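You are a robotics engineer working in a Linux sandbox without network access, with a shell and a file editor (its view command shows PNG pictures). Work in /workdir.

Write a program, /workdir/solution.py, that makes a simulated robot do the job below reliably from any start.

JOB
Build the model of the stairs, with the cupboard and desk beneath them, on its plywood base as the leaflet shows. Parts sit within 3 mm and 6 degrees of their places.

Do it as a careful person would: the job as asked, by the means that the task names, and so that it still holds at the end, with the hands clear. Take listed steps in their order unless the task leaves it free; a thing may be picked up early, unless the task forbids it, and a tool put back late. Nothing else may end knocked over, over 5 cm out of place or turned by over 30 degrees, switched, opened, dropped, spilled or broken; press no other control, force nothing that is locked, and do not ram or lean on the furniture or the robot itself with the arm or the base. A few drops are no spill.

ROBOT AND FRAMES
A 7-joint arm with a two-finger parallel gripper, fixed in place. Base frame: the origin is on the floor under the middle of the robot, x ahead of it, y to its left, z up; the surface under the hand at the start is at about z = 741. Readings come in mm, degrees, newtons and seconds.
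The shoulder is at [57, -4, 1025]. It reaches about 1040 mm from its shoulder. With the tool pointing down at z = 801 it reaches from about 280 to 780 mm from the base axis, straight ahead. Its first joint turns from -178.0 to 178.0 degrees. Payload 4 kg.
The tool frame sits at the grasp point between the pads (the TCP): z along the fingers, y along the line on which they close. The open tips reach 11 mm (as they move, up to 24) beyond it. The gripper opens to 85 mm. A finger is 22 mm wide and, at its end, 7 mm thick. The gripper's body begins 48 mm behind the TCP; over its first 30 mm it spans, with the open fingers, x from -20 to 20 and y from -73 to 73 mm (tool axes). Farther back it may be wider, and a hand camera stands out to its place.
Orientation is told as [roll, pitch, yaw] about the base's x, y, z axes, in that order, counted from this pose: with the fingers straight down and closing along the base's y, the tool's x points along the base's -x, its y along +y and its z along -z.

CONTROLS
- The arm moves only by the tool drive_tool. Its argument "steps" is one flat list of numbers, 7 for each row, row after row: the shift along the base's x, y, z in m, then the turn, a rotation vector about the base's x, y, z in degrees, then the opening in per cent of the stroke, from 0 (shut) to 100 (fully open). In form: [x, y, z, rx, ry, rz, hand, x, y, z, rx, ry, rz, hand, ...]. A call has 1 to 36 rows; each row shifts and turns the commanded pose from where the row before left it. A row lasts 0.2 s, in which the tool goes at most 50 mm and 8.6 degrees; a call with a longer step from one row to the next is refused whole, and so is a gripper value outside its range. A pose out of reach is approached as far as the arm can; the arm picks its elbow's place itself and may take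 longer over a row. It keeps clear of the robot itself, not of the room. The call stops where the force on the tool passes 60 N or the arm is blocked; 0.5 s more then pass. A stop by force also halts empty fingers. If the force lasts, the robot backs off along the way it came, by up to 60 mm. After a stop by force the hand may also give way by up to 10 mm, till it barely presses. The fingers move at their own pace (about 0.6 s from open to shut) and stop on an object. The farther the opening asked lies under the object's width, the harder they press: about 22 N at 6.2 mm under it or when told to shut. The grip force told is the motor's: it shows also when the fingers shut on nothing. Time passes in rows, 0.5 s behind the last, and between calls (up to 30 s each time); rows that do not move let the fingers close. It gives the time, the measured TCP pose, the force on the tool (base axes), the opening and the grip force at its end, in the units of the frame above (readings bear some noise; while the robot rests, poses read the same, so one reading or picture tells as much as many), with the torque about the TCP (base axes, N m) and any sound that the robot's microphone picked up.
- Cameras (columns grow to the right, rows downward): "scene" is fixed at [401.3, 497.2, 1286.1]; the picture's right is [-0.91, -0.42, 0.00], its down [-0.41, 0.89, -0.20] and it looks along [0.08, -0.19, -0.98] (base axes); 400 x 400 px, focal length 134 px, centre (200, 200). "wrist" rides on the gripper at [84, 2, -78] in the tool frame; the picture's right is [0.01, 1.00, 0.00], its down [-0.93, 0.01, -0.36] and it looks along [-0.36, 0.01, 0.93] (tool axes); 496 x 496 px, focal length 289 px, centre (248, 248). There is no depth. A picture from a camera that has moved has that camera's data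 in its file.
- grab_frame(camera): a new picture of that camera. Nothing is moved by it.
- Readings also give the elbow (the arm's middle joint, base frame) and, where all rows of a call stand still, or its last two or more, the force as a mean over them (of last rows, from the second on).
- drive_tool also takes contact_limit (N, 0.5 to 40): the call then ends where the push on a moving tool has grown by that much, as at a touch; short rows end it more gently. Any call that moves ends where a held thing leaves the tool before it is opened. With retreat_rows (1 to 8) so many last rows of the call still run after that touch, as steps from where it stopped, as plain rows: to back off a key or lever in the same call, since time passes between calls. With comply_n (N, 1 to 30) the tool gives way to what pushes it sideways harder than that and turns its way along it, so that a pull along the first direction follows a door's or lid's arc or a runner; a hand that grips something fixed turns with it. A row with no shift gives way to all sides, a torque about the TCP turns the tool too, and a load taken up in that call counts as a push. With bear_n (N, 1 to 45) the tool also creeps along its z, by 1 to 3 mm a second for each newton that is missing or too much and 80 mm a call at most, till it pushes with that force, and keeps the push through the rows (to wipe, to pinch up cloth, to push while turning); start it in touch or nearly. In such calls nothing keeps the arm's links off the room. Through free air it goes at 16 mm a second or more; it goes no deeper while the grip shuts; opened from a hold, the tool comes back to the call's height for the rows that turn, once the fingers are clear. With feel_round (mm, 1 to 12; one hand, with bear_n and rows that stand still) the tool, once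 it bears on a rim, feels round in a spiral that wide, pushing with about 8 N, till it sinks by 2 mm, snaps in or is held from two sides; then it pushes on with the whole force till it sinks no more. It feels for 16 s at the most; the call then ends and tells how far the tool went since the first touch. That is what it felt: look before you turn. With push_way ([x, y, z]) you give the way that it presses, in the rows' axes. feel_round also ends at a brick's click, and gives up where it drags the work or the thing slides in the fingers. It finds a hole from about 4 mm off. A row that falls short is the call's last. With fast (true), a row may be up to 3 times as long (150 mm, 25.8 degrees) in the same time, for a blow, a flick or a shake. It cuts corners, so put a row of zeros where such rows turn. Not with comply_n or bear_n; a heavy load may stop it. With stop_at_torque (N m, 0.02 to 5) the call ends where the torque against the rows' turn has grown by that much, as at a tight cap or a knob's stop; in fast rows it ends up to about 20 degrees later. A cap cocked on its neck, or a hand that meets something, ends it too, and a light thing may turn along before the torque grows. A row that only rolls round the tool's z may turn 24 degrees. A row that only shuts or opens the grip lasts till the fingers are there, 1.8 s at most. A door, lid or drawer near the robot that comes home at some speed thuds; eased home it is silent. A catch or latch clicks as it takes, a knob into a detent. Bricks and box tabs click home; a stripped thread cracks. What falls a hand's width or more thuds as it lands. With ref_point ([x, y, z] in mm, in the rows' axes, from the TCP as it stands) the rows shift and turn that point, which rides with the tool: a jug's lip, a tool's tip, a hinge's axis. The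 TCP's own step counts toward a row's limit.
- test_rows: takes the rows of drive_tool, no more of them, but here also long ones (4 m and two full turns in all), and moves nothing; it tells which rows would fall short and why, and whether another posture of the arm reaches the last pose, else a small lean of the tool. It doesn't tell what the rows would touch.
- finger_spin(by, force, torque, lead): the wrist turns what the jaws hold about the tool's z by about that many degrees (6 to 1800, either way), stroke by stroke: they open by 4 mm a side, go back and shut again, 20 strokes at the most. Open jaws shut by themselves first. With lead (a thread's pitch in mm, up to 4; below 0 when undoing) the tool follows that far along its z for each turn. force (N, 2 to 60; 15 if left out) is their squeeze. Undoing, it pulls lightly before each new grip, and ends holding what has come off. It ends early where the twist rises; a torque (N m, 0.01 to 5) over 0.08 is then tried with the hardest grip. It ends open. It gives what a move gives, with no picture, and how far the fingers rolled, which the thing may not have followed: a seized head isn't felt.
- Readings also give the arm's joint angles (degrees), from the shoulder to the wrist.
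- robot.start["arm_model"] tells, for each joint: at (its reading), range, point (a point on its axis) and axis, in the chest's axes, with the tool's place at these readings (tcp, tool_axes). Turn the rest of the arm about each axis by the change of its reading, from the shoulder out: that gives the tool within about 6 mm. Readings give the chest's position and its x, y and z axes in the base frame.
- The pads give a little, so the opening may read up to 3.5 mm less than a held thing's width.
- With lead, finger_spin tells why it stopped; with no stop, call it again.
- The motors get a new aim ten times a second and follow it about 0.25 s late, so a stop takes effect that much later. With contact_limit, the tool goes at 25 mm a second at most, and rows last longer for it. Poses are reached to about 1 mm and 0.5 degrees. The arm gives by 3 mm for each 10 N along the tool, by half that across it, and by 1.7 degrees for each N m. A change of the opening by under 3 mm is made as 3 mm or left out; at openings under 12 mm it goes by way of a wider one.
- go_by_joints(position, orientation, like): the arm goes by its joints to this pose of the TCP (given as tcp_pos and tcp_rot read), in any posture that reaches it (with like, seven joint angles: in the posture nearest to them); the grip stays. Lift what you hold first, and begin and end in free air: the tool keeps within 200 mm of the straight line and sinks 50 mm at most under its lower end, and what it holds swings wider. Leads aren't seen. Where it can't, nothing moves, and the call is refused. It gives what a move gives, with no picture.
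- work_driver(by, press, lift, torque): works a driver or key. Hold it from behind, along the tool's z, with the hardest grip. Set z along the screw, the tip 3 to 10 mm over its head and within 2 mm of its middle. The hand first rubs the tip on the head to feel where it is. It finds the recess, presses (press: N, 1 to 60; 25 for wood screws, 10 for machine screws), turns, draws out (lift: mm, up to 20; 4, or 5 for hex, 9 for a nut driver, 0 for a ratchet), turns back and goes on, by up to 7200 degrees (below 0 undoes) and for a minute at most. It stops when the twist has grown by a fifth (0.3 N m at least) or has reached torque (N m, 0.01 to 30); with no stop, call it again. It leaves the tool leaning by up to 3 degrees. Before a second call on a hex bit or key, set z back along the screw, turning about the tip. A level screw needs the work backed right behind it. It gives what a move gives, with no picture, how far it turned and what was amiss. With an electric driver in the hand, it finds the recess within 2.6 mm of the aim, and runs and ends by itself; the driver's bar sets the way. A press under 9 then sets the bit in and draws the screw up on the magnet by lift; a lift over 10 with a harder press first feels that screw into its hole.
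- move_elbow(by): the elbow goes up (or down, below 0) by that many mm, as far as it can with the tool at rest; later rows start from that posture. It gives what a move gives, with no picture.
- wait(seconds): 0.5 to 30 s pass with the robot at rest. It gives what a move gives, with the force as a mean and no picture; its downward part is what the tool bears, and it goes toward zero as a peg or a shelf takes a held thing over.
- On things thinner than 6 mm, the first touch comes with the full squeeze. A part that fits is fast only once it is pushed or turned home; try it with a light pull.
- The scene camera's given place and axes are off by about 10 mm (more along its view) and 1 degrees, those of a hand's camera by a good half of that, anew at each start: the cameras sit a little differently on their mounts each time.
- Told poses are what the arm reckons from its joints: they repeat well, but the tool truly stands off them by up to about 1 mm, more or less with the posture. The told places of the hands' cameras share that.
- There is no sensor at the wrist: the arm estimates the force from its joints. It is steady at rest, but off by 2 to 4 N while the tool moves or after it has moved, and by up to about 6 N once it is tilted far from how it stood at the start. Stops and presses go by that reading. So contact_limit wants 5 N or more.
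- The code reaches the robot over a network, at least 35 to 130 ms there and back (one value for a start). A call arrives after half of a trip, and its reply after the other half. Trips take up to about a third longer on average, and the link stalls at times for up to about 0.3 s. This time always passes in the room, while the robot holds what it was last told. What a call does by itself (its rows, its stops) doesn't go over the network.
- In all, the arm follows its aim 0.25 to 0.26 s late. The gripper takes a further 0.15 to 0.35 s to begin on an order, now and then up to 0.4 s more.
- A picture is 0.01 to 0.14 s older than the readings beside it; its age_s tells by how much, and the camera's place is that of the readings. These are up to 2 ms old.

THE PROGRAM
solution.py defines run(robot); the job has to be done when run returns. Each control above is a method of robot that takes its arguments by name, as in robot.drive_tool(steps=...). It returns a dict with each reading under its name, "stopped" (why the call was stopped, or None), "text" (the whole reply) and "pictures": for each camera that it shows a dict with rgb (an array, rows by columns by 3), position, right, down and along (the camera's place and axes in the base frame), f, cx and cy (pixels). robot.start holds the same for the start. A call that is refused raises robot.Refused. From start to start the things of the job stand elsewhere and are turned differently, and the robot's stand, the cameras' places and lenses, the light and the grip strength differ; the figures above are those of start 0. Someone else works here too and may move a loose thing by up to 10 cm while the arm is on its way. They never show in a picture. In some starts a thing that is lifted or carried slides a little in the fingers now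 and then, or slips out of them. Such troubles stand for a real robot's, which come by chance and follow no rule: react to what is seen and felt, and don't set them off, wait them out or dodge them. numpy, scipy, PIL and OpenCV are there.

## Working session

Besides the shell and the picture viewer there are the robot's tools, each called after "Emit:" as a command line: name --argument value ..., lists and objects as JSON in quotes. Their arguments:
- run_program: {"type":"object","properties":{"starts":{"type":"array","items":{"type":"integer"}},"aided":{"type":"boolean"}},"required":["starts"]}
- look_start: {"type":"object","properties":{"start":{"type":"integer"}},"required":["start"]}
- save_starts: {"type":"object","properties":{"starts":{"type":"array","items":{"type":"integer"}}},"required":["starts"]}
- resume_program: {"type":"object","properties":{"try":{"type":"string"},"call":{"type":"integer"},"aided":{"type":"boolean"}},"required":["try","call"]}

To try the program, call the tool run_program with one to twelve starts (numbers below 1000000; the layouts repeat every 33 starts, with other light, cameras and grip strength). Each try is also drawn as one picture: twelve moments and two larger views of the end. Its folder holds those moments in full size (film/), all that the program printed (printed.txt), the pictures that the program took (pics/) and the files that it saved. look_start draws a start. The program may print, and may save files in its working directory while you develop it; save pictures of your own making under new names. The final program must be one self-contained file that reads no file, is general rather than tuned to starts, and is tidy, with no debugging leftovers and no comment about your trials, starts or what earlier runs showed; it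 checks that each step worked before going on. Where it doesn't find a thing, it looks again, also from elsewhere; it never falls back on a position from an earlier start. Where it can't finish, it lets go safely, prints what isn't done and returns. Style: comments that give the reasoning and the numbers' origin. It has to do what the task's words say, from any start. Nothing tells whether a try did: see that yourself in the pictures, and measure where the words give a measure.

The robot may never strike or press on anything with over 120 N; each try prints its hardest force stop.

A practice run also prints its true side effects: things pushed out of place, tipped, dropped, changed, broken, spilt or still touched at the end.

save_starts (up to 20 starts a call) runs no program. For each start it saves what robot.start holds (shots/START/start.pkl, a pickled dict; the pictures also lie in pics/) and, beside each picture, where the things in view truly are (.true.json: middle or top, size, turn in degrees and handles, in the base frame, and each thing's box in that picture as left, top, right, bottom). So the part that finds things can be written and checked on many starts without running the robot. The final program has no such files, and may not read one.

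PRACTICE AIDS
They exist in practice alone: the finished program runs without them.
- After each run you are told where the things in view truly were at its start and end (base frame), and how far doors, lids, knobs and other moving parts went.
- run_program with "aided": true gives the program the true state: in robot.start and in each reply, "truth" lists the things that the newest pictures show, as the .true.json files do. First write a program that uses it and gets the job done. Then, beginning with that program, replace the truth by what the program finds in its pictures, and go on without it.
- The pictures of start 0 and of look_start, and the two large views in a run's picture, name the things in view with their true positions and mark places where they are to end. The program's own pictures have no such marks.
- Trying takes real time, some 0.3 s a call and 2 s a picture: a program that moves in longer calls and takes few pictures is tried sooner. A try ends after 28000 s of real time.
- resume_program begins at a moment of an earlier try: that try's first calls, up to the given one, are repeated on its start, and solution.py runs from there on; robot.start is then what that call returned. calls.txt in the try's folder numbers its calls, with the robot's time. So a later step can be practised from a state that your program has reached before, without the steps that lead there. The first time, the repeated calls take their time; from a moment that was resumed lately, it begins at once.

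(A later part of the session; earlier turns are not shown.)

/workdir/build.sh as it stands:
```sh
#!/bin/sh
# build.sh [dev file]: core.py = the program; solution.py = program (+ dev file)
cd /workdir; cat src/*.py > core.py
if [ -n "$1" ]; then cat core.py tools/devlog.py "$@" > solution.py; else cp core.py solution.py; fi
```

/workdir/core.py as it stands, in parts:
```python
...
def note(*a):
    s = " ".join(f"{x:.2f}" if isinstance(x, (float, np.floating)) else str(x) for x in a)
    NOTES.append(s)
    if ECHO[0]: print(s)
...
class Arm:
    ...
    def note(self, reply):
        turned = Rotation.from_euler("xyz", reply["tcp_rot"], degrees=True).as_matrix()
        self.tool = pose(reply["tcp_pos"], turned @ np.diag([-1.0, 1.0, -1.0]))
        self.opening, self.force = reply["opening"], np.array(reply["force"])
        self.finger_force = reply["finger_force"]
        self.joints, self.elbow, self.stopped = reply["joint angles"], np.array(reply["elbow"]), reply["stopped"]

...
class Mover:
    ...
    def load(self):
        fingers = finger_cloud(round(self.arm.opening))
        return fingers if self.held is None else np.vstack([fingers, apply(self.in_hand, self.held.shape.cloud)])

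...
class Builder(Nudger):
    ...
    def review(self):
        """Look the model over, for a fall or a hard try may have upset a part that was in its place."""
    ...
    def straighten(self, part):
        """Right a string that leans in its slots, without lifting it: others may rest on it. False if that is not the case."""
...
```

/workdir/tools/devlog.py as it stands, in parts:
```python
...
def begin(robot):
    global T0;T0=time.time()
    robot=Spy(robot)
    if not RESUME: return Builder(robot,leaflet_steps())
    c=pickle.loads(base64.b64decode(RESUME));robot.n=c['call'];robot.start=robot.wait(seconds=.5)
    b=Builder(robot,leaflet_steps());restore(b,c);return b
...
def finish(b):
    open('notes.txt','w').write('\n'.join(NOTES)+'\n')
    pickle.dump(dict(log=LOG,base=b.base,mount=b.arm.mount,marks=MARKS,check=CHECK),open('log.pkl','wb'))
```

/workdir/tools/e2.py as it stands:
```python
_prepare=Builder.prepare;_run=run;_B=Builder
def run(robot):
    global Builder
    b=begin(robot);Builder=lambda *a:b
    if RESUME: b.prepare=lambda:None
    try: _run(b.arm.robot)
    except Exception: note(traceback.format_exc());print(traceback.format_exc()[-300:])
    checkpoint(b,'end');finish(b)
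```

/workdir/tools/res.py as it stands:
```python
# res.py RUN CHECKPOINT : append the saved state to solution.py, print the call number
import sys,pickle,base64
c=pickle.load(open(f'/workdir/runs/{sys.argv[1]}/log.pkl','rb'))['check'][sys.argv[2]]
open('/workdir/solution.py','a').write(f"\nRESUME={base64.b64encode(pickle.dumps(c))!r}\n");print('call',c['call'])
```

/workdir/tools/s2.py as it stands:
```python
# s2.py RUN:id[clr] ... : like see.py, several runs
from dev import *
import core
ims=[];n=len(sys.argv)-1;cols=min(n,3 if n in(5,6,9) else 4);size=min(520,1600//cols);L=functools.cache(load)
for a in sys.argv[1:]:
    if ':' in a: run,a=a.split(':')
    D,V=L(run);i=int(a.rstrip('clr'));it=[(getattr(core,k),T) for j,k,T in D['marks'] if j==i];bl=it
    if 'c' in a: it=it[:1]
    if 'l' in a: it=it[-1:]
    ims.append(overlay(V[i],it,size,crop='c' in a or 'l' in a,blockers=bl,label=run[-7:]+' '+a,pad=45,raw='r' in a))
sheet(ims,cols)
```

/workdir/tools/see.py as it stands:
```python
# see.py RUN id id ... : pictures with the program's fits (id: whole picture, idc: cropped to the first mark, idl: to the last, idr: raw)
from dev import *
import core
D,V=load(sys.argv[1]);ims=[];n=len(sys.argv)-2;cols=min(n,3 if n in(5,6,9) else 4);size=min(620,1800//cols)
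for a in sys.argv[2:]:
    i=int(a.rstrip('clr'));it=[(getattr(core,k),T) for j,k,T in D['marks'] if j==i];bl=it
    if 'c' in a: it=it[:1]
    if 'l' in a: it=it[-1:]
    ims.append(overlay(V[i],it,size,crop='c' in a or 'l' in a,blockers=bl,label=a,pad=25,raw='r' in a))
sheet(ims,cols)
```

View /workdir/v/a.png

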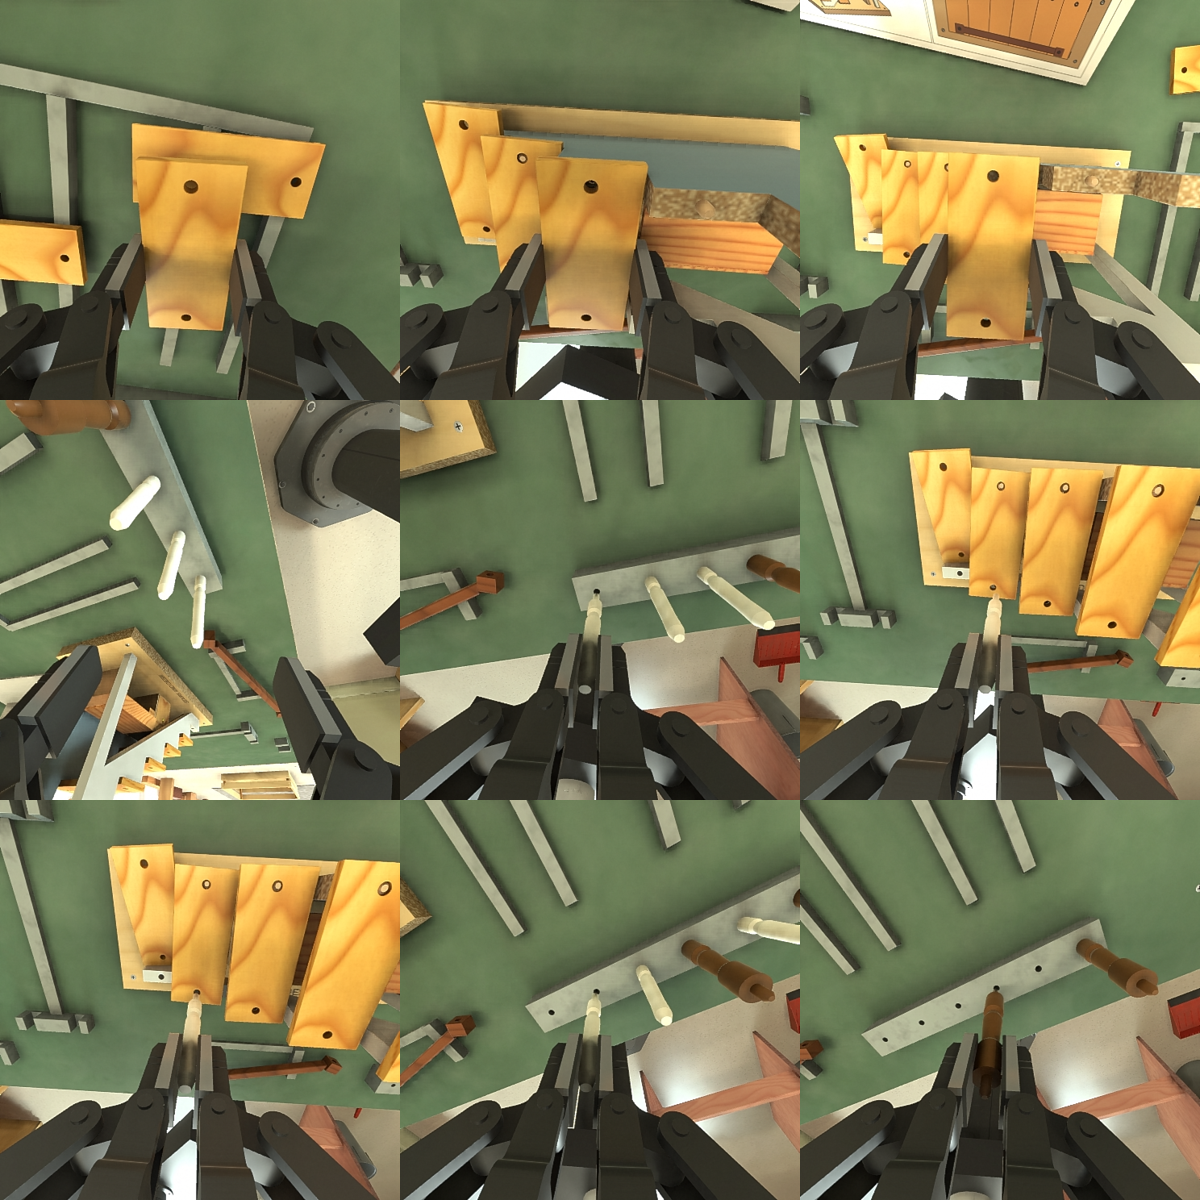

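```bash
cd /workdir; rm -rf runs/*/pics; grep -h "^ swung" runs/02[14]*/notes.txt | awk '{print $2}' | sort -n | head -5 | tr '\n' ' '; cat > tools/e9.py <<'E'
def run(robot):
    b=begin(robot);a=b.arm
    b.held.pose=b.taken[0];b.held=None;a.aim=a.tool;a.grip=85.0
    try:
        b.review()
        for p in b.parts[4:6]:
            if not p.fitted: note('straighten ->',b.straighten(p))
    except Exception: note(traceback.format_exc())
    print([p.fitted for p in b.parts[:9]]);finish(b)
E
./build.sh tools/e9.py; python3 tools/res.py 024_start43 8t1; python3 -c "
import pickle;D=pickle.load(open('runs/024_start43/log.pkl','rb'));print([l['call'] for l in D['log'][76:84]])"
```

```text
0.53 0.56 0.56 0.58 0.59 call 234
[251, 253, 255, 258, 260, 263, 265, 267]
```

Emit:
resume_program --try "024_start43" --call 255 --aided true

```text
start 43: the program ran to its end; ended at 591 s after 35 calls; force stops 0; side effects: none; picture: runs/026_start43/film.png
truly, at the start (base frame, mm): model cupboard middle [360.0, 706.0, 776.0], turned -130.0 degrees; model desk leg middle [305.0, 408.0, 775.0], turned -107.0 degrees; model desk well middle [255.0, 673.0, 755.0], turned -102.0 degrees; model desk lid middle [162.0, 538.0, 760.0], turned -165.0 degrees; wall string middle [387.0, 530.0, 833.0], turned -148.0 degrees; open string middle [358.0, 577.0, 830.0], turned -148.0 degrees; stair tread middle [561.0, 110.0, 761.0], turned 15.0 degrees; newel post middle [539.0, -15.0, 807.0], turned -58.0 degrees; stair tread middle [650.0, 11.0, 761.0], turned 15.0 degrees; baluster middle [518.0, 19.0, 801.0], turned -58.0 degrees; stair tread middle [627.0, 162.0, 761.0], turned 38.0 degrees; baluster middle [471.0, 94.0, 801.0], turned -58.0 degrees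; stair tread middle [706.0, 61.0, 761.0], turned 31.0 degrees; baluster middle [560.0, -49.0, 801.0], turned -58.0 degrees; stair tread middle [773.0, 241.0, 751.0], turned 41.0 degrees; baluster middle [495.0, 55.0, 801.0], turned -58.0 degrees
truly, at the end (base frame, mm): model cupboard middle [515.0, 364.0, 794.0], turned -58.0 degrees; model desk leg middle [564.0, 284.0, 785.0], turned -58.0 degrees; model desk lid middle [544.0, 312.0, 815.0], turned -59.0 degrees; wall string middle [552.0, 380.0, 840.0], turned -58.0 degrees; open string middle [484.0, 338.0, 837.0], turned -58.0 degrees; stair tread middle [464.0, 445.0, 789.0], turned -58.0 degrees; newel post middle [539.0, -15.0, 807.0], turned -58.0 degrees; stair tread middle [485.0, 412.0, 815.0], turned -58.0 degrees; baluster middle [518.0, 19.0, 801.0], turned -58.0 degrees; stair tread middle [627.0, 162.0, 761.0], turned 38.0 degrees; baluster middle [471.0, 94.0, 801.0], turned -58.0 degrees; stair tread middle [706.0, 61.0, 761.0], turned 31.0 degrees; baluster middle [560.0, -49.0, 801.0], turned -58.0 degrees; stair tread middle [773.0, 241.0, 751.0], turned 41.0 degrees; baluster middle [495.0, 55.0, 801.0], turned -58.0 degrees; stair tread middle [760.0, 93.0, 761.0], turned 36.0 degrees
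[True, True, True, True, True, True, True, True, False]
```

```bash
cd /workdir; cut -c1-150 runs/026_start43/notes.txt | grep -v "REVIEW desk\|REVIEW cup"; ./build.sh tools/e2.py; python3 tools/res.py 024_start35 18
```

```text
  [235] wait  [6, 56, -8, 47, 11, 77, 72]
REVIEW wall string 0.65 647 (0.2 -0.2 -0.1 | -0.2 0.1 0.0) 0
REVIEW open string 0.25 1103 (0.3 -3.1 0.1 | -0.9 0.2 -0.2) 0
 doubt 0.79 (0.3 0.8 0.8 | 7.4 0.1 -0.0)
REVIEW tread 0.73 327 (0.4 -0.1 1.1 | -0.7 0.4 0.4) 0
REVIEW tread 0.73 352 (0.5 0.4 0.8 | -0.6 -0.2 0.5) 0
pick open string 1.63 0.00 0.88 0.76 28 28 (24.0 0.0 105.9 | 180.0 0.0 180.0)
 remeasure 4 0.83 (0.2 -39.6 -7.4 | 7.4 0.0 -0.0)
 remeasure 5 0.88 (0.3 -39.3 -7.6 | 7.3 0.0 -0.0)
 at (0.1 0.3 -0.3 | -0.0 0.3 0.0) [-2.4  1.4  0.7]
 shut 12.00 (0.1 0.5 -0.4 | -0.0 0.3 0.0) [-2.2  1.4  0.6] 33.60 6.31
STRAIGHTEN (0.4 0.8 0.1 | 0.1 0.2 -0.1) [-1.1 -0.5  1.5]
REVIEW wall string 0.65 639 (0.2 -0.4 -0.1 | -0.3 0.1 0.0) 6
REVIEW open string 0.79 1071 (-0.5 0.3 0.2 | -0.1 0.0 0.1) 6
REVIEW tread 0.69 336 (-0.3 0.1 0.4 | -0.2 0.2 -0.4) 6
REVIEW tread 0.75 378 (-0.1 0.4 0.3 | 0.0 -0.1 -0.1) 6
straighten -> True
call 454
```

Emit:
resume_program --try "024_start35" --call 454 --aided true

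```text
start 35: the program ran to its end; ended at 3922 s after 911 calls; force stops 0; side effects: none; picture: runs/027_start35/film.png
truly, at the start (base frame, mm): model cupboard middle [169.0, 835.0, 773.0], turned -179.0 degrees; model desk leg middle [50.0, 506.0, 772.0], turned -44.0 degrees; model desk well middle [-55.0, 774.0, 752.0], turned 22.0 degrees; model desk lid middle [-78.0, 602.0, 758.0], turned -38.0 degrees; wall string middle [115.0, 655.0, 830.0], turned -126.0 degrees; open string middle [72.0, 665.0, 824.0], turned -122.0 degrees; stair tread middle [423.0, 330.0, 758.0], turned 35.0 degrees; newel post middle [494.0, 184.0, 804.0], turned -36.0 degrees; stair tread middle [557.0, 242.0, 758.0], turned 68.0 degrees; baluster middle [429.0, 231.0, 798.0], turned -36.0 degrees; stair tread middle [501.0, 402.0, 758.0], turned 42.0 degrees; baluster middle [461.0, 207.0, 798.0], turned -36.0 degrees; stair tread middle [590.0, 326.0, 758.0], turned 47.0 degrees; baluster middle [358.0, 282.0, 798.0], turned -36.0 degrees; stair tread middle [527.0, 473.0, 758.0], turned 60.0 degrees; baluster middle [526.0, 160.0, 798.0], turned -36.0 degrees
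truly, at the end (base frame, mm): model cupboard middle [296.0, 549.0, 791.0], turned -36.0 degrees; model desk leg middle [373.0, 494.0, 782.0], turned -36.0 degrees; model desk lid middle [342.0, 512.0, 812.0], turned -36.0 degrees; wall string middle [325.0, 578.0, 837.0], turned -36.0 degrees; open string middle [278.0, 513.0, 834.0], turned -36.0 degrees; stair tread middle [219.0, 605.0, 786.0], turned -36.0 degrees; newel post middle [119.0, 631.0, 752.0], turned 7.0 degrees; stair tread middle [284.0, 558.0, 838.0], turned 144.0 degrees; baluster middle [226.0, 499.0, 750.0], turned 35.0 degrees; stair tread middle [316.0, 535.0, 864.0], turned 144.0 degrees; stair tread middle [251.0, 582.0, 812.0], turned -36.0 degrees; baluster middle [273.0, 443.0, 750.0], turned 70.0 degrees; stair tread middle [484.0, 538.0, 748.0], turned 36.0 degrees; baluster middle [172.0, 504.0, 752.0], turned 3.0 degrees; stair tread middle [349.0, 511.0, 890.0], turned 144.0 degrees; newel post middle [458.0, 436.0, 752.0], turned -24.0 degrees
Trouble: the handrail is not where it was.
Trouble: the handrail is not where it was.
Trouble: the handrail is not where it was.
Trouble: the fingers did not close on the handrail.
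Trouble: the handrail does not sit in its place.
Trouble: the camera cannot be brought there.
Trouble: the newel post is not where it was.
Trouble: the tread lies where the hand cannot take it.
Trouble: the tread lies where the hand cannot take it.
Trouble: the tread lies where the hand cannot take it.
Stopped: the tread could not be fitted.
Not done; still to be fitted: tread, baluster, baluster, baluster, baluster, newel post, newel post, handrail.
```

```bash
cd /workdir; cut -c1-150 runs/027_start35/notes.txt | grep -v "REVIEW [a-gi-z]\| sight\| way"
```

```text
  [455] wait  [65, 40, -3, 70, 0, 82, -1]
== checkpoint 18 call 456 t 921.60 real 1
stopover 7.52 (301.0 -10.0 -1.2 | -37.8 27.2 -19.5)
pick handrail 7.52 0.00 0.95 6.57 26 16 (0.0 -17.9 0.0 | 90.0 33.0 180.0)
 NOT ARRIVED (-18.1 -110.1 113.8 | 1.7 -12.8 -13.5) [0.7 0.9 1.1] [75. 56. -8. 69.  0. 82. -4.]
  [459] drive_tool OOR row 4 (row 4: joint 6 at its end (1 is at the shoulder); short by 34.0 mm and 0.0 degrees) [74, 44, -11, 44, 0, 117, -7]
  [461] go_by_joints  [51, 11, -1, 84, 0, 83, 0]
 remeasure 0 0.67 (0.5 -167.8 -0.1 | -90.5 -0.2 -33.0)
 remeasure 1 0.67 (1.0 -167.3 -0.2 | -90.4 -0.1 -33.0)
 at (0.1 0.4 0.4 | 0.1 -0.4 0.1) [ 1.7 -0.2  1.4]
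 shut 10.00 (0.8 0.5 0.0 | 0.1 -0.1 0.0) [1.6 0.4 0.6] 27.50 6.06
 held 2 0.71 44 (-0.4 -0.4 0.7 | -0.0 -0.4 0.1) 10.00 
 NOT ARRIVED (-3.1 0.3 0.9 | -0.4 -1.2 -0.3) [ 3.6 -3.4  5.2] [ -23.  105.  -88.  124.  -31.  -60. -147.]
 held 3 0.19 42 (-0.0 -0.6 0.0 | -0.0 0.1 -0.3) 10.40 
 down (1.0 15.2 -9.0 | -0.8 -0.3 -1.1) [ 2.1 -1.4  3.7] True
pick handrail 2.18 0.00 1.46 0.73 28 28 (0.0 0.0 13.9 | 180.0 0.0 180.0)
  [493] go_by_joints  [34, 11, -1, 83, 0, 84, 0]
 remeasure 4 0.08 (303.6 -16.4 -3.0 | -0.0 33.0 1.0)
TROUBLE the handrail is not where it was
== checkpoint 18t2 call 496 t 1017.50 real 88
 stage 0.60
 hunt [5, 6, 7] 0.60 (291.8 -2.3 20.9 | -91.2 1.3 -13.2)
 stage 0.63
 hunt [8, 9, 10] 0.63 (291.8 -2.2 20.9 | -88.9 -1.4 166.8)
stopover 7.75 (301.0 -10.0 -1.2 | -37.8 27.2 -19.5)
pick handrail 7.75 0.00 0.68 7.08 26 16 (0.0 -17.9 0.0 | -90.0 -33.0 0.0)
 remeasure 11 0.66 (291.7 -2.6 2.8 | -91.2 1.2 -13.2)
 remeasure 12 0.66 (291.6 -2.5 2.6 | -91.0 1.4 -13.2)
 at (0.7 -0.0 0.5 | 0.1 -0.1 -0.0) [2.3 1.1 2. ]
 shut 10.40 (0.7 -0.1 -0.0 | 0.1 0.0 -0.0) [1.6 1.2 1.2] 30.10 6.06
 held 13 0.59 43 (0.3 0.2 -0.2 | 0.0 0.0 -0.1) 10.40 
 held 14 0.52 43 (0.1 -0.1 0.0 | 0.0 0.1 -0.1) 10.00 
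 down (0.1 -6.9 -4.4 | 0.2 0.0 0.1) [ 2.3 -1.4  1.6] True
pick handrail 2.68 0.00 1.71 0.98 28 28 (0.0 0.0 13.9 | 180.0 0.0 180.0)
  [537] go_by_joints heard: thud [34, 12, -1, 83, 0, 84, 0]
 remeasure 15 0.07 (305.1 -15.6 -3.0 | 0.0 32.8 0.1)
TROUBLE the handrail is not where it was
== checkpoint 18t5 call 540 t 1119.00 real 192
 stage 0.61
 hunt [16, 17, 18] 0.61 (292.6 -98.8 18.8 | -91.4 4.1 161.2)
 stage 0.59
 hunt [19, 20, 21] 0.59 (292.8 -99.0 18.5 | -87.8 -3.6 -18.8)
stopover 8.52 (301.0 -10.0 -1.2 | -37.8 27.2 -19.5)
pick handrail 8.52 0.00 1.00 7.52 26 16 (0.0 -17.9 0.0 | -90.0 -33.0 0.0)
 remeasure 22 0.67 (292.9 -99.2 0.5 | -88.1 -3.7 -18.9)
 remeasure 23 0.64 (293.1 -99.0 0.4 | -88.0 -3.6 -18.9)
 at (-0.7 -0.0 0.4 | -0.0 -0.0 0.1) [ 1.3 -0.1  2.1]
 shut 10.00 (-0.6 -0.0 0.0 | 0.1 -0.0 0.1) [ 1.3 -0.1  2.1] 46.90 6.06
 held 24 0.67 46 (-0.2 -0.1 0.2 | 0.1 0.1 -0.1) 10.00 
 held 25 0.69 42 (-0.3 -0.2 0.0 | 0.1 0.3 -0.0) 10.00 
 down (-0.3 -8.9 -6.7 | 0.0 -0.1 -0.0) [ 0.6 -2.4  3.8] True
pick handrail 2.87 0.75 1.18 0.94 28 28 (-6.4 0.0 15.9 | 180.0 15.0 180.0)
  [581] go_by_joints  [34, 12, -1, 83, 0, 84, 0]
 remeasure 26 0.20 (298.7 -16.9 -3.1 | -0.1 32.9 -0.6)
TROUBLE the handrail is not where it was
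== checkpoint 18t8 call 584 t 1223.80 real 301
 stage 0.62
 hunt [27, 28, 29] 0.62 (294.1 -15.7 19.8 | -0.9 32.2 -3.4)
 stage 0.63
 hunt [30, 31, 32] 0.63 (294.3 -15.8 20.1 | -179.1 -32.2 176.6)
pick handrail 3.00 0.65 1.62 0.73 28 28 (21.8 0.0 28.1 | 180.0 0.0 180.0)
 remeasure 33 0.66 (294.5 -15.6 2.2 | -1.0 32.3 -3.5)
 remeasure 34 0.73 (294.3 -15.3 2.6 | -0.8 32.3 -3.3)
 at (1.8 0.2 -9.1 | -0.4 -0.2 -0.2) [-0.1  0.5  2.3]
 shut 28.80 (1.8 0.2 -9.1 | -0.4 -0.2 -0.2) [-0.1  0.5  2.3] 0.10 28.00
TROUBLE the fingers did not close on the handrail
== checkpoint 18t10 call 605 t 1282.70 real 358
 stage 0.61
 hunt [35, 36, 37] 0.61 (292.1 -15.9 20.2 | -178.7 -32.2 176.4)
 stage 0.62
 hunt [38, 39, 40] 0.62 (292.4 -16.0 20.1 | -1.3 32.2 -3.6)
pick handrail 3.35 0.75 1.41 1.19 28 28 (-6.4 0.0 15.9 | 180.0 15.0 180.0)
 remeasure 41 0.66 (292.7 -16.0 2.2 | -1.4 32.5 -3.9)
 remeasure 42 0.68 (292.2 -15.7 2.5 | -1.2 32.3 -3.6)
 at (-0.3 0.2 0.1 | 0.1 0.0 -0.1) [0.6 1.4 2. ]
 shut 12.40 (-0.2 0.1 0.0 | 0.1 0.1 -0.1) [0.7 1.4 2.4] 27.30 8.06
 held 43 0.75 78 (0.6 -0.2 0.1 | -0.0 0.2 -0.2) 12.00 
 held 44 0.77 78 (0.6 -0.2 0.0 | -0.1 0.3 -0.3) 12.00 
 hover (0.7 0.3 13.2 | 0.1 -0.2 0.2) [0.9 0.  1.1]
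 held 45 0.77 78 (0.6 -0.3 0.1 | -0.1 0.3 -0.3) 12.00 
 hover (0.5 -0.0 13.4 | -0.0 0.1 -0.2) [ 1.1 -0.2  0.3]
 down (0.3 0.2 -6.8 | -0.0 0.0 -0.2) [ 1.5 -0.4  1. ] False
INSPECT handrail 0.25 (1.2 -1.1 0.2 | 0.2 -0.8 -0.7) 
SECOND 47 0.13 (-3.1 -0.9 0.5 | -11.1 6.6 -1.3)
TROUBLE the handrail does not sit in its place
== checkpoint 18t12 call 647 t 1383.50 real 463
 stage 0.63
 hunt [50, 51, 52] 0.63 (-65.7 -84.5 15.5 | 94.5 -3.4 -142.3)
 stage 0.65
 hunt [53, 54, 55] 0.65 (-65.5 -84.4 15.9 | 91.6 -1.7 -142.2)
 doubt 0.79 (0.1 -0.4 0.9 | -7.2 -0.1 0.0)
 doubt 0.26 (-11.8 -8.2 3.7 | -2.0 1.5 -1.0)
 stage 0.38
 stage 0.38
 stage 0.38
 hunt [60, 61, 62] 0.38 (-59.0 1.0 62.8 | -7.4 -1.0 -1.2)
 stage 0.00
 stage 0.00
 stage 0.00
 hunt [63, 64, 65] 0.00 False
 stage 0.86
 hunt [60, 61, 62, 63, 64, 65, 66, 67, 68, 69, 70, 71, 72, 73, 74, 75, 76, 77, 78, 79, 80, 81] 0.86 (385.3 -95.9 15.8 | 179.9 -1.1 -75.9)
 stage 0.91
 hunt [82, 83, 84] 0.91 (337.7 -13.5 10.1 | -10.9 -2.0 79.0)
 doubt 0.70 (-0.7 11.0 3.7 | 3.6 0.2 -1.4)
 doubt 0.16 (-2.6 -0.8 0.7 | -0.5 -8.3 -178.6)
 stage 0.82
 hunt [85, 86, 87] 0.82 (225.2 73.8 9.8 | -0.0 -3.0 -83.8)
 stage 0.84
 hunt [88, 89, 90] 0.84 (382.4 74.8 15.9 | -179.9 -0.2 85.1)
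 doubt 0.13 (-1.5 0.9 0.8 | -1.8 4.3 -0.6)
 stage 0.81
 hunt [91, 92, 93] 0.81 (225.3 74.1 9.7 | 0.1 -0.4 -83.9)
 stage 0.83
 hunt [94, 95, 96] 0.83 (225.6 74.3 15.8 | -179.9 0.2 96.1)
 doubt 0.14 (2.6 -5.7 0.3 | -1.0 0.4 0.5)
 stage 0.36
 stage 0.44
 stage 0.44
 hunt [97, 98, 99] 0.44 (-55.5 64.2 42.7 | -165.1 88.5 104.9)
 stage 0.13
 stage 0.29
 stage 0.29
 hunt [100, 101, 102] 0.29 (-46.2 56.3 40.2 | 173.9 88.7 -96.1)
 stage 0.87
 hunt [97, 98, 99, 100, 101, 102, 103, 104, 105, 106, 107, 108, 109, 110, 111, 112, 113, 114, 115, 116, 117, 118] 0.87 (385.2 -95.8 10.1 | 0.2 -1.3 -7
 stage 0.76
 hunt [119, 120, 121] 0.76 (385.2 -95.2 10.1 | 0.1 -0.0 104.1)
 doubt 0.14 (8.0 -6.5 0.6 | -4.4 -1.5 0.5)
 stage 0.87
 hunt [122, 123, 124] 0.87 (-113.5 -76.0 4.6 | -86.0 -41.6 -137.7)
  [813] move_elbow  [73, 39, -11, 88, 13, 52, 106]
 stage 0.93
 hunt [125, 126, 127] 0.93 (-113.4 -75.6 4.0 | 86.0 -35.1 47.3)
 doubt 0.11 (5.3 -3.2 -0.8 | -3.3 -4.8 -0.4)
 stage 0.74
 hunt [128, 129, 130] 0.74 (82.7 -85.7 5.5 | -91.1 25.5 106.3)
 stage 0.86
 hunt [131, 132, 133] 0.86 (83.4 -85.4 5.5 | -90.7 -47.9 107.2)
 doubt 0.16 (0.4 1.6 -0.4 | 1.5 2.1 179.9)
 stage 0.20
 stage 0.20
 stage 0.20
 hunt [134, 135, 136] 0.20 (24.1 -28.1 108.8 | 1.4 -4.1 -179.6)
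 stage 0.15
 stage 0.68
 hunt [134, 135, 136, 137, 138, 139, 140, 141, 142, 143, 144, 145, 146, 147, 148, 149, 150, 151, 152] 0.68 (328.1 -179.3 5.3 | 0.1 0.2 -0.0)
 stage 0.74
 hunt [153, 154, 155] 0.74 (328.2 -179.4 5.2 | -0.1 -0.2 -154.6)
 doubt 0.17 (-8.0 -8.9 -2.0 | -10.2 7.1 -2.8)
 stage 0.35
 stage 0.35
 stage 0.50
 hunt [156, 157, 158] 0.50 (-7.2 -113.7 5.3 | -11.6 75.1 8.0)
 stage 0.08
 stage 0.08
 stage 0.16
 hunt [159, 160, 161] 0.16 (82.2 -22.7 143.7 | -2.0 59.6 -174.0)
 stage 0.11
 stage 0.31
 stage 0.31
 hunt [156, 157, 158, 159, 160, 161, 162, 163, 164, 165, 166, 167, 168, 169, 170, 171, 172, 173, 174, 175, 176, 177] 0.31 (-120.1 295.2 2.7 | 31.9 -11
 stage 0.30
 stage 0.30
 stage 0.30
 hunt [178, 179, 180] 0.30 (-238.8 449.2 0.8 | 9.4 43.4 -102.1)
 stage 0.36
 stage 0.36
 stage 0.36
 hunt [156, 157, 158, 159, 160, 161, 162, 163, 164, 165, 166, 167, 168, 169, 170, 171, 172, 173, 174, 175, 176, 177, 178, 179, 180] 0.36 (-247.1 440.8
TROUBLE the camera cannot be brought there
== checkpoint 18t13 call 926 t 2375.80 real 1789
== checkpoint 5 call 926 t 2375.80 real 1789
 stage 0.65
 hunt [181, 182, 183] 0.65 (-65.7 -84.8 15.2 | 85.7 3.4 37.8)
 stage 0.65
 hunt [184, 185, 186] 0.65 (-65.6 -84.6 15.3 | 86.2 3.0 37.7)
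pick open string 1.85 0.00 1.12 0.74 22 28 (24.0 0.0 105.9 | 180.0 0.0 180.0)
 remeasure 187 0.77 (-0.2 -40.9 -7.4 | -7.2 -0.0 0.0)
 remeasure 188 0.86 (0.1 -40.8 -7.7 | -7.1 0.0 -0.0)
 at (-0.8 -0.1 -0.1 | 0.2 0.1 -0.0) [0.9 0.3 2.2]
 shut 12.00 (-0.8 -0.2 -0.2 | 0.2 0.1 -0.0) [0.7 0.  2.3] 23.00 8.06
STRAIGHTEN (-0.8 0.6 0.2 | 0.3 0.1 -0.1) [ 3.  -2.4  9.6]
 doubt 0.31 (-3.2 -15.9 6.7 | -33.2 -22.4 7.0)
 doubt 0.71 (-0.4 10.6 3.4 | 4.0 0.1 -1.3)
 doubt 0.07 (-0.5 -4.0 -0.7 | -3.0 -0.4 0.2)
 stage 0.53
 hunt [193, 194, 195] 0.53 (-160.4 -76.3 7.5 | -90.6 -52.3 44.2)
 stage 0.24
 stage 0.57
 hunt [196, 197, 198] 0.57 (-161.0 -76.6 7.2 | -26.1 89.8 107.3)
== checkpoint 7 call 975 t 2550.60 real 1973
stopover 10.62 (183.8 -38.3 -11.1 | 105.0 90.0 0.0)
pick newel post 10.62 2.50 2.22 5.90 30 30 (-17.9 0.0 87.0 | -0.0 90.0 0.0)
 remeasure 199 0.19 (98.8 -41.7 138.8 | -0.0 0.1 150.0)
TROUBLE the newel post is not where it was
== checkpoint 7t1 call 977 t 2580.40 real 1999
 stage 0.57
 hunt [200, 201, 202] 0.57 (201.9 -48.6 6.7 | 90.4 -43.4 -168.4)
 stage 0.54
 hunt [203, 204, 205] 0.54 (202.1 -48.2 7.3 | 85.5 84.6 -172.7)
 doubt 0.36 (1.6 -1.7 17.6 | -178.5 0.5 -0.6)
stopover 7.67 (140.0 -140.0 -18.0 | 0.0 0.0 -30.0)
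pick tread 7.67 1.50 0.66 5.51 59 59 (0.0 0.0 22.3 | 180.0 0.0 90.0)
 remeasure 210 0.79 (-22.2 10.3 74.9 | 4.2 0.3 -1.0)
 remeasure 211 0.83 (-22.7 10.1 75.1 | 4.1 0.4 -1.2)
 at (0.1 0.1 -0.0 | 0.1 0.1 0.1) [1.3 0.  2.6]
 shut 42.80 (0.0 0.1 -0.5 | 0.1 -0.0 0.1) [1.3 0.1 3. ] 23.40 39.06
 held 212 0.79 100 (0.1 -0.1 0.6 | -0.3 -0.0 -0.0) 42.80 TRUE [-0.4  0.4  1.2] foot 1.9 tilt 4
 held 213 0.94 100 (0.1 -0.1 0.5 | -0.3 0.0 -0.0) 42.80 TRUE [-0.1  1.3  1.4] foot 1.6 tilt 1
 down (0.4 -0.3 -0.2 | -0.2 0.1 -0.1) [0.9 0.  2.2] True
pick tread 4.73 3.00 0.70 1.03 59 59 (0.0 0.0 23.9 | 180.0 0.0 90.0)
 remeasure 214 0.77 (139.7 -139.4 -18.3 | -0.1 0.0 -29.8)
 remeasure 215 0.90 (139.6 -139.6 -18.3 | -0.1 -0.0 -29.9)
 at (0.0 0.6 1.0 | 0.1 0.1 0.0) [ 1.4 -0.3  2.1]
 shut 43.20 (-0.2 0.6 0.2 | 0.5 -0.2 0.0) [1.7 0.  1. ] 22.80 39.06
 held 216 0.95 101 (0.1 -0.1 0.1 | -0.2 0.2 -0.1) 42.80 TRUE [0.4 0.5 1.8] foot 2.0 tilt 0
 held 217 0.87 102 (0.1 -0.0 4.2 | -0.1 -0.4 0.1) 42.00 TRUE [-0.4  1.3  2.2] foot 2.6 tilt 11
 hover (0.1 -0.6 9.6 | 0.0 0.1 -0.0) [ 1.2 -0.5  1.2]
 held 218 0.88 102 (-0.0 -0.0 -0.1 | 0.0 0.1 0.0) 42.00 TRUE [-0.5  1.8  1.7] foot 1.6 tilt 10
 hover (0.1 -0.4 8.3 | 0.1 0.1 -0.0) [1.5 0.  1.5]
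 down (-0.0 0.3 -2.8 | 0.0 0.1 -0.0) [ 1.4 -0.2  2.5] True
INSPECT tread 0.77 (0.5 0.1 -0.3 | -0.2 -0.3 -0.3) TRUE [-0.1  1.1  1. ] foot 1.0 tilt 0
== checkpoint 8 call 1038 t 2755.10 real 2178
pick tread 3.18 0.68 1.31 1.19 49 49 (0.0 -17.0 17.7 | 180.0 0.0 90.0)
 remeasure 220 0.91 (385.1 -95.9 -8.2 | -0.1 0.0 -75.9)
 remeasure 221 0.88 (385.1 -95.6 -8.5 | -0.0 0.0 -75.9)
 at (-0.2 0.3 0.8 | -0.1 -0.1 0.1) [2.1 1.  1.6]
 shut 42.80 (-0.0 0.1 -0.5 | -0.0 -0.1 0.0) [2.1 1.  1.4] 19.50 39.06
 held 222 0.92 102 (0.3 -0.1 0.8 | 0.0 0.1 -0.2) 42.80 TRUE [0.2 0.5 1.7] foot 1.7 tilt 0
 held 223 0.78 102 (0.3 -0.2 0.9 | 0.1 -0.0 -0.2) 42.80 TRUE [-0.6  0.6  1.7] foot 2.0 tilt 0
 hover (-0.1 -0.2 9.0 | -0.2 0.1 0.2) [0.9 0.7 0.4]
 held 224 0.75 99 (0.2 -0.1 1.0 | 0.1 -0.1 -0.2) 42.80 TRUE [0.3 0.8 1.7] foot 2.0 tilt 0
 hover (-0.3 -0.1 8.6 | -0.3 0.1 0.2) [0.8 0.7 0.4]
 down (-0.1 0.1 -1.1 | -0.2 0.1 0.2) [0.7 1.1 1.7] True
INSPECT tread 0.83 (0.2 0.1 -0.6 | -0.4 0.0 0.2) TRUE [0.6 0.5 1.1] foot 1.1 tilt 0
== checkpoint 9 call 1060 t 2799.60 real 2222
pick tread 4.95 3.00 1.44 0.51 59 59 (0.0 0.0 23.9 | 180.0 0.0 90.0)
 remeasure 226 0.90 (337.4 -13.8 -8.3 | -10.8 -2.0 79.1)
 remeasure 227 0.85 (337.4 -13.6 -8.6 | -10.6 -2.0 79.0)
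 at (0.2 -0.5 1.1 | -0.0 -0.2 -0.2) [1.6 0.  1.9]
 shut 43.20 (0.0 -0.0 0.5 | 0.0 0.1 0.1) [2.3 0.  1.8] 23.90 39.06
 held 228 0.94 102 (-0.5 -0.2 -0.3 | 0.1 -0.2 -0.1) 43.20 TRUE [0.3 1.2 1.9] foot 1.8 tilt 11
 held 229 0.77 102 (-0.5 -0.1 -0.3 | -0.0 -0.3 -0.1) 43.20 TRUE [0.2 1.2 1.6] foot 1.9 tilt 1
 hover (0.3 0.5 8.7 | 0.1 0.1 0.0) [1.2 0.5 1.4]
 held 230 0.76 99 (-0.6 -0.1 -0.1 | 0.0 -0.4 -0.1) 43.20 TRUE [-0.1  1.2  1.8] foot 2.0 tilt 0
 hover (0.2 0.1 8.9 | 0.1 0.2 -0.0) [1.2 0.5 1.5]
 down (-0.1 0.3 -0.8 | -0.0 0.2 -0.0) [0.8 0.  3. ] True
INSPECT tread 0.74 (-0.0 -0.1 -0.8 | -0.4 -0.1 -0.0) TRUE [0.2 1.  0.9] foot 0.9 tilt 0
== checkpoint 10 call 1081 t 2842.70 real 2270
slide False push (3, 0.6) 4 (225.6 74.3 15.8 | 179.9 -0.2 -83.9) (186.3 78.2 15.8 | 179.9 -0.2 -117.1) (291.3 57.1 36.1 | -180.0 -0.0 6.0)
 remeasure 232 0.85 (225.5 74.3 -2.1 | 179.9 -0.1 -83.8)
 slid -0.90 [ 1.4 -1.5  1. ] (-0.6 0.2 0.2 | -0.3 0.1 0.1) None
 stage 0.80
 hunt [233, 234, 235] 0.80 (182.4 85.7 12.5 | 173.7 -3.7 57.2)
 stage 0.84
 hunt [236, 237, 238] 0.84 (182.4 85.8 12.9 | 173.6 -4.2 57.3)
slide False push (2, -0.6) 4 (182.4 85.8 12.9 | -173.6 4.2 -122.7) (146.8 102.0 12.9 | -173.6 4.2 -81.9) (248.9 66.8 38.9 | -180.0 -0.0 -39.1)
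 remeasure 239 0.90 (182.7 85.9 -5.1 | -173.4 4.1 -122.7)
 slid -0.43 [ 2.  -0.2  1.1] (0.2 -0.1 0.2 | -0.1 0.1 0.1) None
 stage 0.80
 hunt [240, 241, 242] 0.80 (156.0 100.0 2.9 | 3.4 -0.2 -109.6)
 stage 0.87
 hunt [243, 244, 245] 0.87 (155.9 100.1 9.0 | -176.4 -1.6 -109.7)
slide False push (3, -0.6) 3 (155.9 100.1 9.0 | -176.4 -1.6 -109.7) (126.4 104.0 9.0 | -176.4 -1.6 -81.3) (227.4 97.6 34.9 | -176.8 -19.7 73.3)
 remeasure 246 0.64 (156.4 100.2 -9.4 | -176.5 -0.4 -109.8)
 slid 0.10 [ 1.8 -0.8  1.1] (-0.5 -0.6 0.2 | -0.2 0.0 -0.2) None
 stage 0.82
 hunt [247, 248, 249] 0.82 (152.7 101.2 0.3 | -0.1 -0.1 -108.6)
 stage 0.86
 hunt [250, 251, 252] 0.86 (153.1 101.5 5.8 | -180.0 -1.2 -108.6)
slide False push (1, 0) 9 (382.4 74.8 15.9 | -179.9 -0.2 85.1) (389.8 164.5 15.9 | -179.9 -0.2 85.1) (378.8 35.8 38.4 | -177.0 9.5 -94.5)
 remeasure 253 0.90 (383.0 75.6 -2.6 | -179.9 0.1 85.0)
 slid -0.77 [ 0.4 -0.2  1.8] (0.7 0.2 0.7 | -0.2 0.0 -0.0) None
 stage 0.78
 hunt [254, 255, 256] 0.78 (390.5 122.6 -0.0 | -0.0 0.6 -100.9)
 stage 0.77
 hunt [257, 258, 259] 0.77 (390.5 122.4 -0.3 | -0.1 -0.0 -100.9)
slide True push (1, -0.6) 4 (390.5 122.4 -0.3 | -0.1 -0.0 -100.9) (379.5 156.5 0.0 | 0.0 0.0 -22.8) (422.3 72.2 28.2 | -175.2 19.4 -100.1)
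 remeasure 260 0.82 (391.3 123.2 -18.6 | -0.1 0.1 -100.9)
 slid 1.44 [ 1.4 -2.7  5.6] (-1.0 -1.2 -3.3 | 0.0 -0.1 0.0) None
 stage 0.74
 hunt [261, 262, 263] 0.74 (383.8 193.1 -0.4 | -0.0 0.7 -99.1)
 stage 0.95
 hunt [264, 265, 266] 0.95 (384.2 193.1 -0.4 | -0.2 0.4 80.9)
slide True DRAG36 (0, None) 6 (384.2 193.1 -0.4 | 0.2 -0.4 -99.1) (384.6 192.2 -0.0 | -0.0 0.0 -39.1) (383.4 191.7 31.7 | -180.0 30.0 -144.1)
 remeasure 267 0.83 (384.8 194.0 -18.9 | 0.1 0.1 -99.2)
  [1189] drive_tool OOR row 13 (row 13: joint 7 at its end (1 is at the shoulder); short by 1.0 mm and 5.0 degrees) [11, 88, -88, 46, 90, 59, 175]
 slid -0.30 [-0.6  1.   4.6] (0.7 -0.4 -0.6 | 2.4 -0.1 4.3) None
  [1191] drive_tool OOR row 1 (row 1: joint 7 at its end (1 is at the shoulder); short by 18.0 mm and 0.0 degrees) [12, 86, -90, 46, 90, 62, 175]
  [1192] drive_tool OOR row 1 (row 1: joint 7 at its end (1 is at the shoulder); short by 32.0 mm and 5.0 degrees) [12, 87, -93, 46, 92, 64, 175]
  [1193] move_elbow OOR row 1 [11, 86, -88, 46, 88, 61, 175]
 NOT ARRIVED (-54.6 -13.7 156.7 | 5.8 -14.8 18.8) [ 1.7 -1.4  2. ] [ 12.  86. -89.  47.  88.  62. 175.]
  [1194] drive_tool OOR row 1 (row 1: joint 7 at its end (1 is at the shoulder); short by 5.0 mm and 0.0 degrees) [12, 87, -97, 46, 94, 67, 175]
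  [1195] drive_tool OOR row 1 (row 1: joint 7 at its end (1 is at the shoulder); short by 20.0 mm and 0.0 degrees) [12, 83, -92, 45, 89, 66, 175]
  [1196] go_by_joints  [32, 11, -2, 83, 0, 84, 0]
 stage 0.77
 hunt [268, 269, 270] 0.77 (385.9 192.2 5.4 | -179.9 -0.9 83.4)
 stage 0.95
 hunt [271, 272, 273] 0.95 (386.3 192.3 5.6 | -179.9 -0.4 -96.6)
slide False push (7, 0) 2 (386.3 192.3 5.6 | 179.9 0.4 83.4) (406.2 190.0 5.6 | 179.9 0.4 83.4) (319.5 191.3 28.7 | 160.2 2.9 173.0)
 remeasure 274 0.76 (386.3 192.5 -12.7 | -180.0 0.3 83.2)
 slid -0.70 [-0.6  0.2  1.6] (-0.8 -0.7 0.6 | -0.1 0.0 0.0) None
  [1223] move_elbow  [34, 55, -20, 40, 25, 72, 145]
 stage 0.78
 hunt [275, 276, 277] 0.78 (406.5 192.3 -0.7 | 0.0 0.8 -93.8)
 NOT ARRIVED (-1.7 -1.2 -1.7 | -0.0 -0.1 -0.0) [1.4 0.3 1. ] [  35.   66.   21.   29.  -27.   73. -150.]
  [1229] go_by_joints  [32, 12, -1, 83, 0, 84, 0]
 stage 0.91
 hunt [278, 279, 280] 0.91 (406.7 192.2 -0.2 | -0.1 -0.2 -93.7)
slide True DRAG36 (0, None) 6 (406.7 192.2 -0.2 | -0.1 -0.2 -93.7) (407.2 191.3 0.0 | 0.0 0.0 -33.7) (406.0 190.7 31.7 | 180.0 -30.0 41.3)
 remeasure 281 0.95 (407.1 192.2 -18.5 | -0.0 -0.1 -93.8)
 slid 0.00 [1.4 0.3 6.1] (0.4 -0.4 0.3 | -0.1 0.4 0.1) None
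 stage 0.77
 hunt [282, 283, 284] 0.77 (405.7 185.1 -0.5 | -0.2 0.8 -90.7)
 stage 0.95
 hunt [285, 286, 287] 0.95 (405.9 185.0 5.9 | 179.8 0.4 89.3)
slide False push (5, 0) 2 (405.9 185.0 5.9 | 179.8 0.4 89.3) (405.8 165.0 5.9 | 179.8 0.4 89.3) (403.1 212.8 30.0 | -151.4 -9.5 -2.9)
 remeasure 288 0.96 (405.9 185.2 -12.3 | 179.8 0.6 89.3)
 slid 1.82 [1.8 1.3 5.1] (-0.6 -1.1 -1.3 | -0.1 0.1 -0.1) None
 stage 0.80
 hunt [289, 290, 291] 0.80 (404.5 163.4 -0.6 | -0.0 0.7 -86.3)
 stage 0.87
 hunt [292, 293, 294] 0.87 (404.7 163.3 -0.4 | 0.0 -0.1 93.7)
slide True DRAG13 (6, 0) 9 (404.7 163.3 -0.4 | -0.0 0.1 -86.3) (472.3 103.8 0.0 | 0.0 0.0 -86.3) (404.4 171.4 34.8 | 161.2 -7.0 139.8)
 remeasure 295 0.80 (405.2 163.1 -19.3 | 0.4 -0.7 -86.2)
 slid -0.36 [1.3 2.  6.2] (0.5 0.4 0.9 | -0.1 0.1 0.1) None
  [1289] move_elbow  [32, 54, -19, 43, 29, 75, 119]
 stage 0.79
 hunt [296, 297, 298] 0.79 (468.0 113.0 -0.5 | -0.1 0.5 -87.2)
 stage 0.88
 hunt [299, 300, 301] 0.88 (468.4 113.2 -0.4 | -0.2 0.0 -87.2)
pick tread 7.38 3.00 2.02 2.36 59 59 (0.0 -11.3 24.7 | 180.0 -30.0 90.0)
 remeasure 302 0.96 (468.6 112.8 -18.3 | -0.1 0.0 -87.3)
 remeasure 303 0.96 (468.7 112.6 -18.5 | -0.2 -0.1 -87.3)
 at (0.4 0.1 -0.4 | 0.2 0.2 0.1) [ 1.1 -1.9  2.1]
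 shut 42.80 (0.4 -0.1 -1.0 | 0.3 0.2 0.1) [ 1.  -1.8  1.8] 20.40 39.06
 held 304 0.96 98 (-0.3 -0.1 1.2 | 0.0 0.3 -0.1) 42.80 TRUE [-262.5  177.9  -23. ] foot -22.8 tilt 0
 held 305 0.83 98 (-0.3 -0.2 1.3 | 0.0 0.2 -0.1) 42.80 TRUE [-25.3  20.6 -48.3] foot -48.3 tilt 0
 hover (0.3 0.3 9.6 | -0.1 -0.0 0.1) [ 1.5 -0.3  1.1]
 held 306 0.79 89 (-0.4 -0.2 1.3 | 0.0 0.2 -0.0) 42.80 TRUE [-33.1  24.6 -34.9] foot -34.8 tilt 0
 hover (0.0 -0.2 8.8 | -0.1 -0.0 0.0) [ 2.  -0.4  1.4]
 down (0.3 0.3 0.0 | 0.2 0.2 0.1) [1.6 0.  2.2] True
INSPECT tread 0.85 (0.4 0.1 -0.5 | 0.2 -0.0 -0.0) TRUE [-32.7  24.1 -25.1] foot -25.1 tilt 0
== checkpoint 11 call 1317 t 3731.20 real 3149
TROUBLE the tread lies where the hand cannot take it
== checkpoint 11t1 call 1317 t 3731.20 real 3165
 stage 0.80
 hunt [308, 309, 310] 0.80 (152.9 101.2 -0.0 | -0.1 -0.2 -108.6)
 stage 0.86
 hunt [311, 312, 313] 0.86 (152.9 101.5 5.8 | 179.9 -1.2 -108.6)
 doubt 0.31 (0.2 -5.5 15.3 | -179.0 -1.7 -1.7)
TROUBLE the tread lies where the hand cannot take it
== checkpoint 11t7 call 1341 t 3814.40 real 3249
 stage 0.80
 hunt [318, 319, 320] 0.80 (153.1 101.2 -0.0 | -0.1 -0.3 -108.5)
 stage 0.86
 hunt [321, 322, 323] 0.86 (153.0 101.4 5.9 | 179.9 -1.2 -108.6)
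 doubt 0.34 (1.4 -6.4 16.5 | 177.9 -0.8 -179.6)
TROUBLE the tread lies where the hand cannot take it
== checkpoint 11t13 call 1364 t 3900.30 real 3337
== checkpoint end call 1365 t 3921.80 real 3347
```

```bash
cd /workdir; rm -rf runs/*/pics; grep -m3 " way" runs/027_start35/notes.txt; python3 tools/s2.py 027_start35:0 2 3
```

```text
REFUSED go_by_joints it found no way there; nothing moved
 way [   1 -168   23] [  96 -196   43] [ 195 -142   66] [ 195 -142   86] [ 278 -138  109] [297 -90 110] [301 -10  29]
 way [305  -9  29] [301 -10  29]
```

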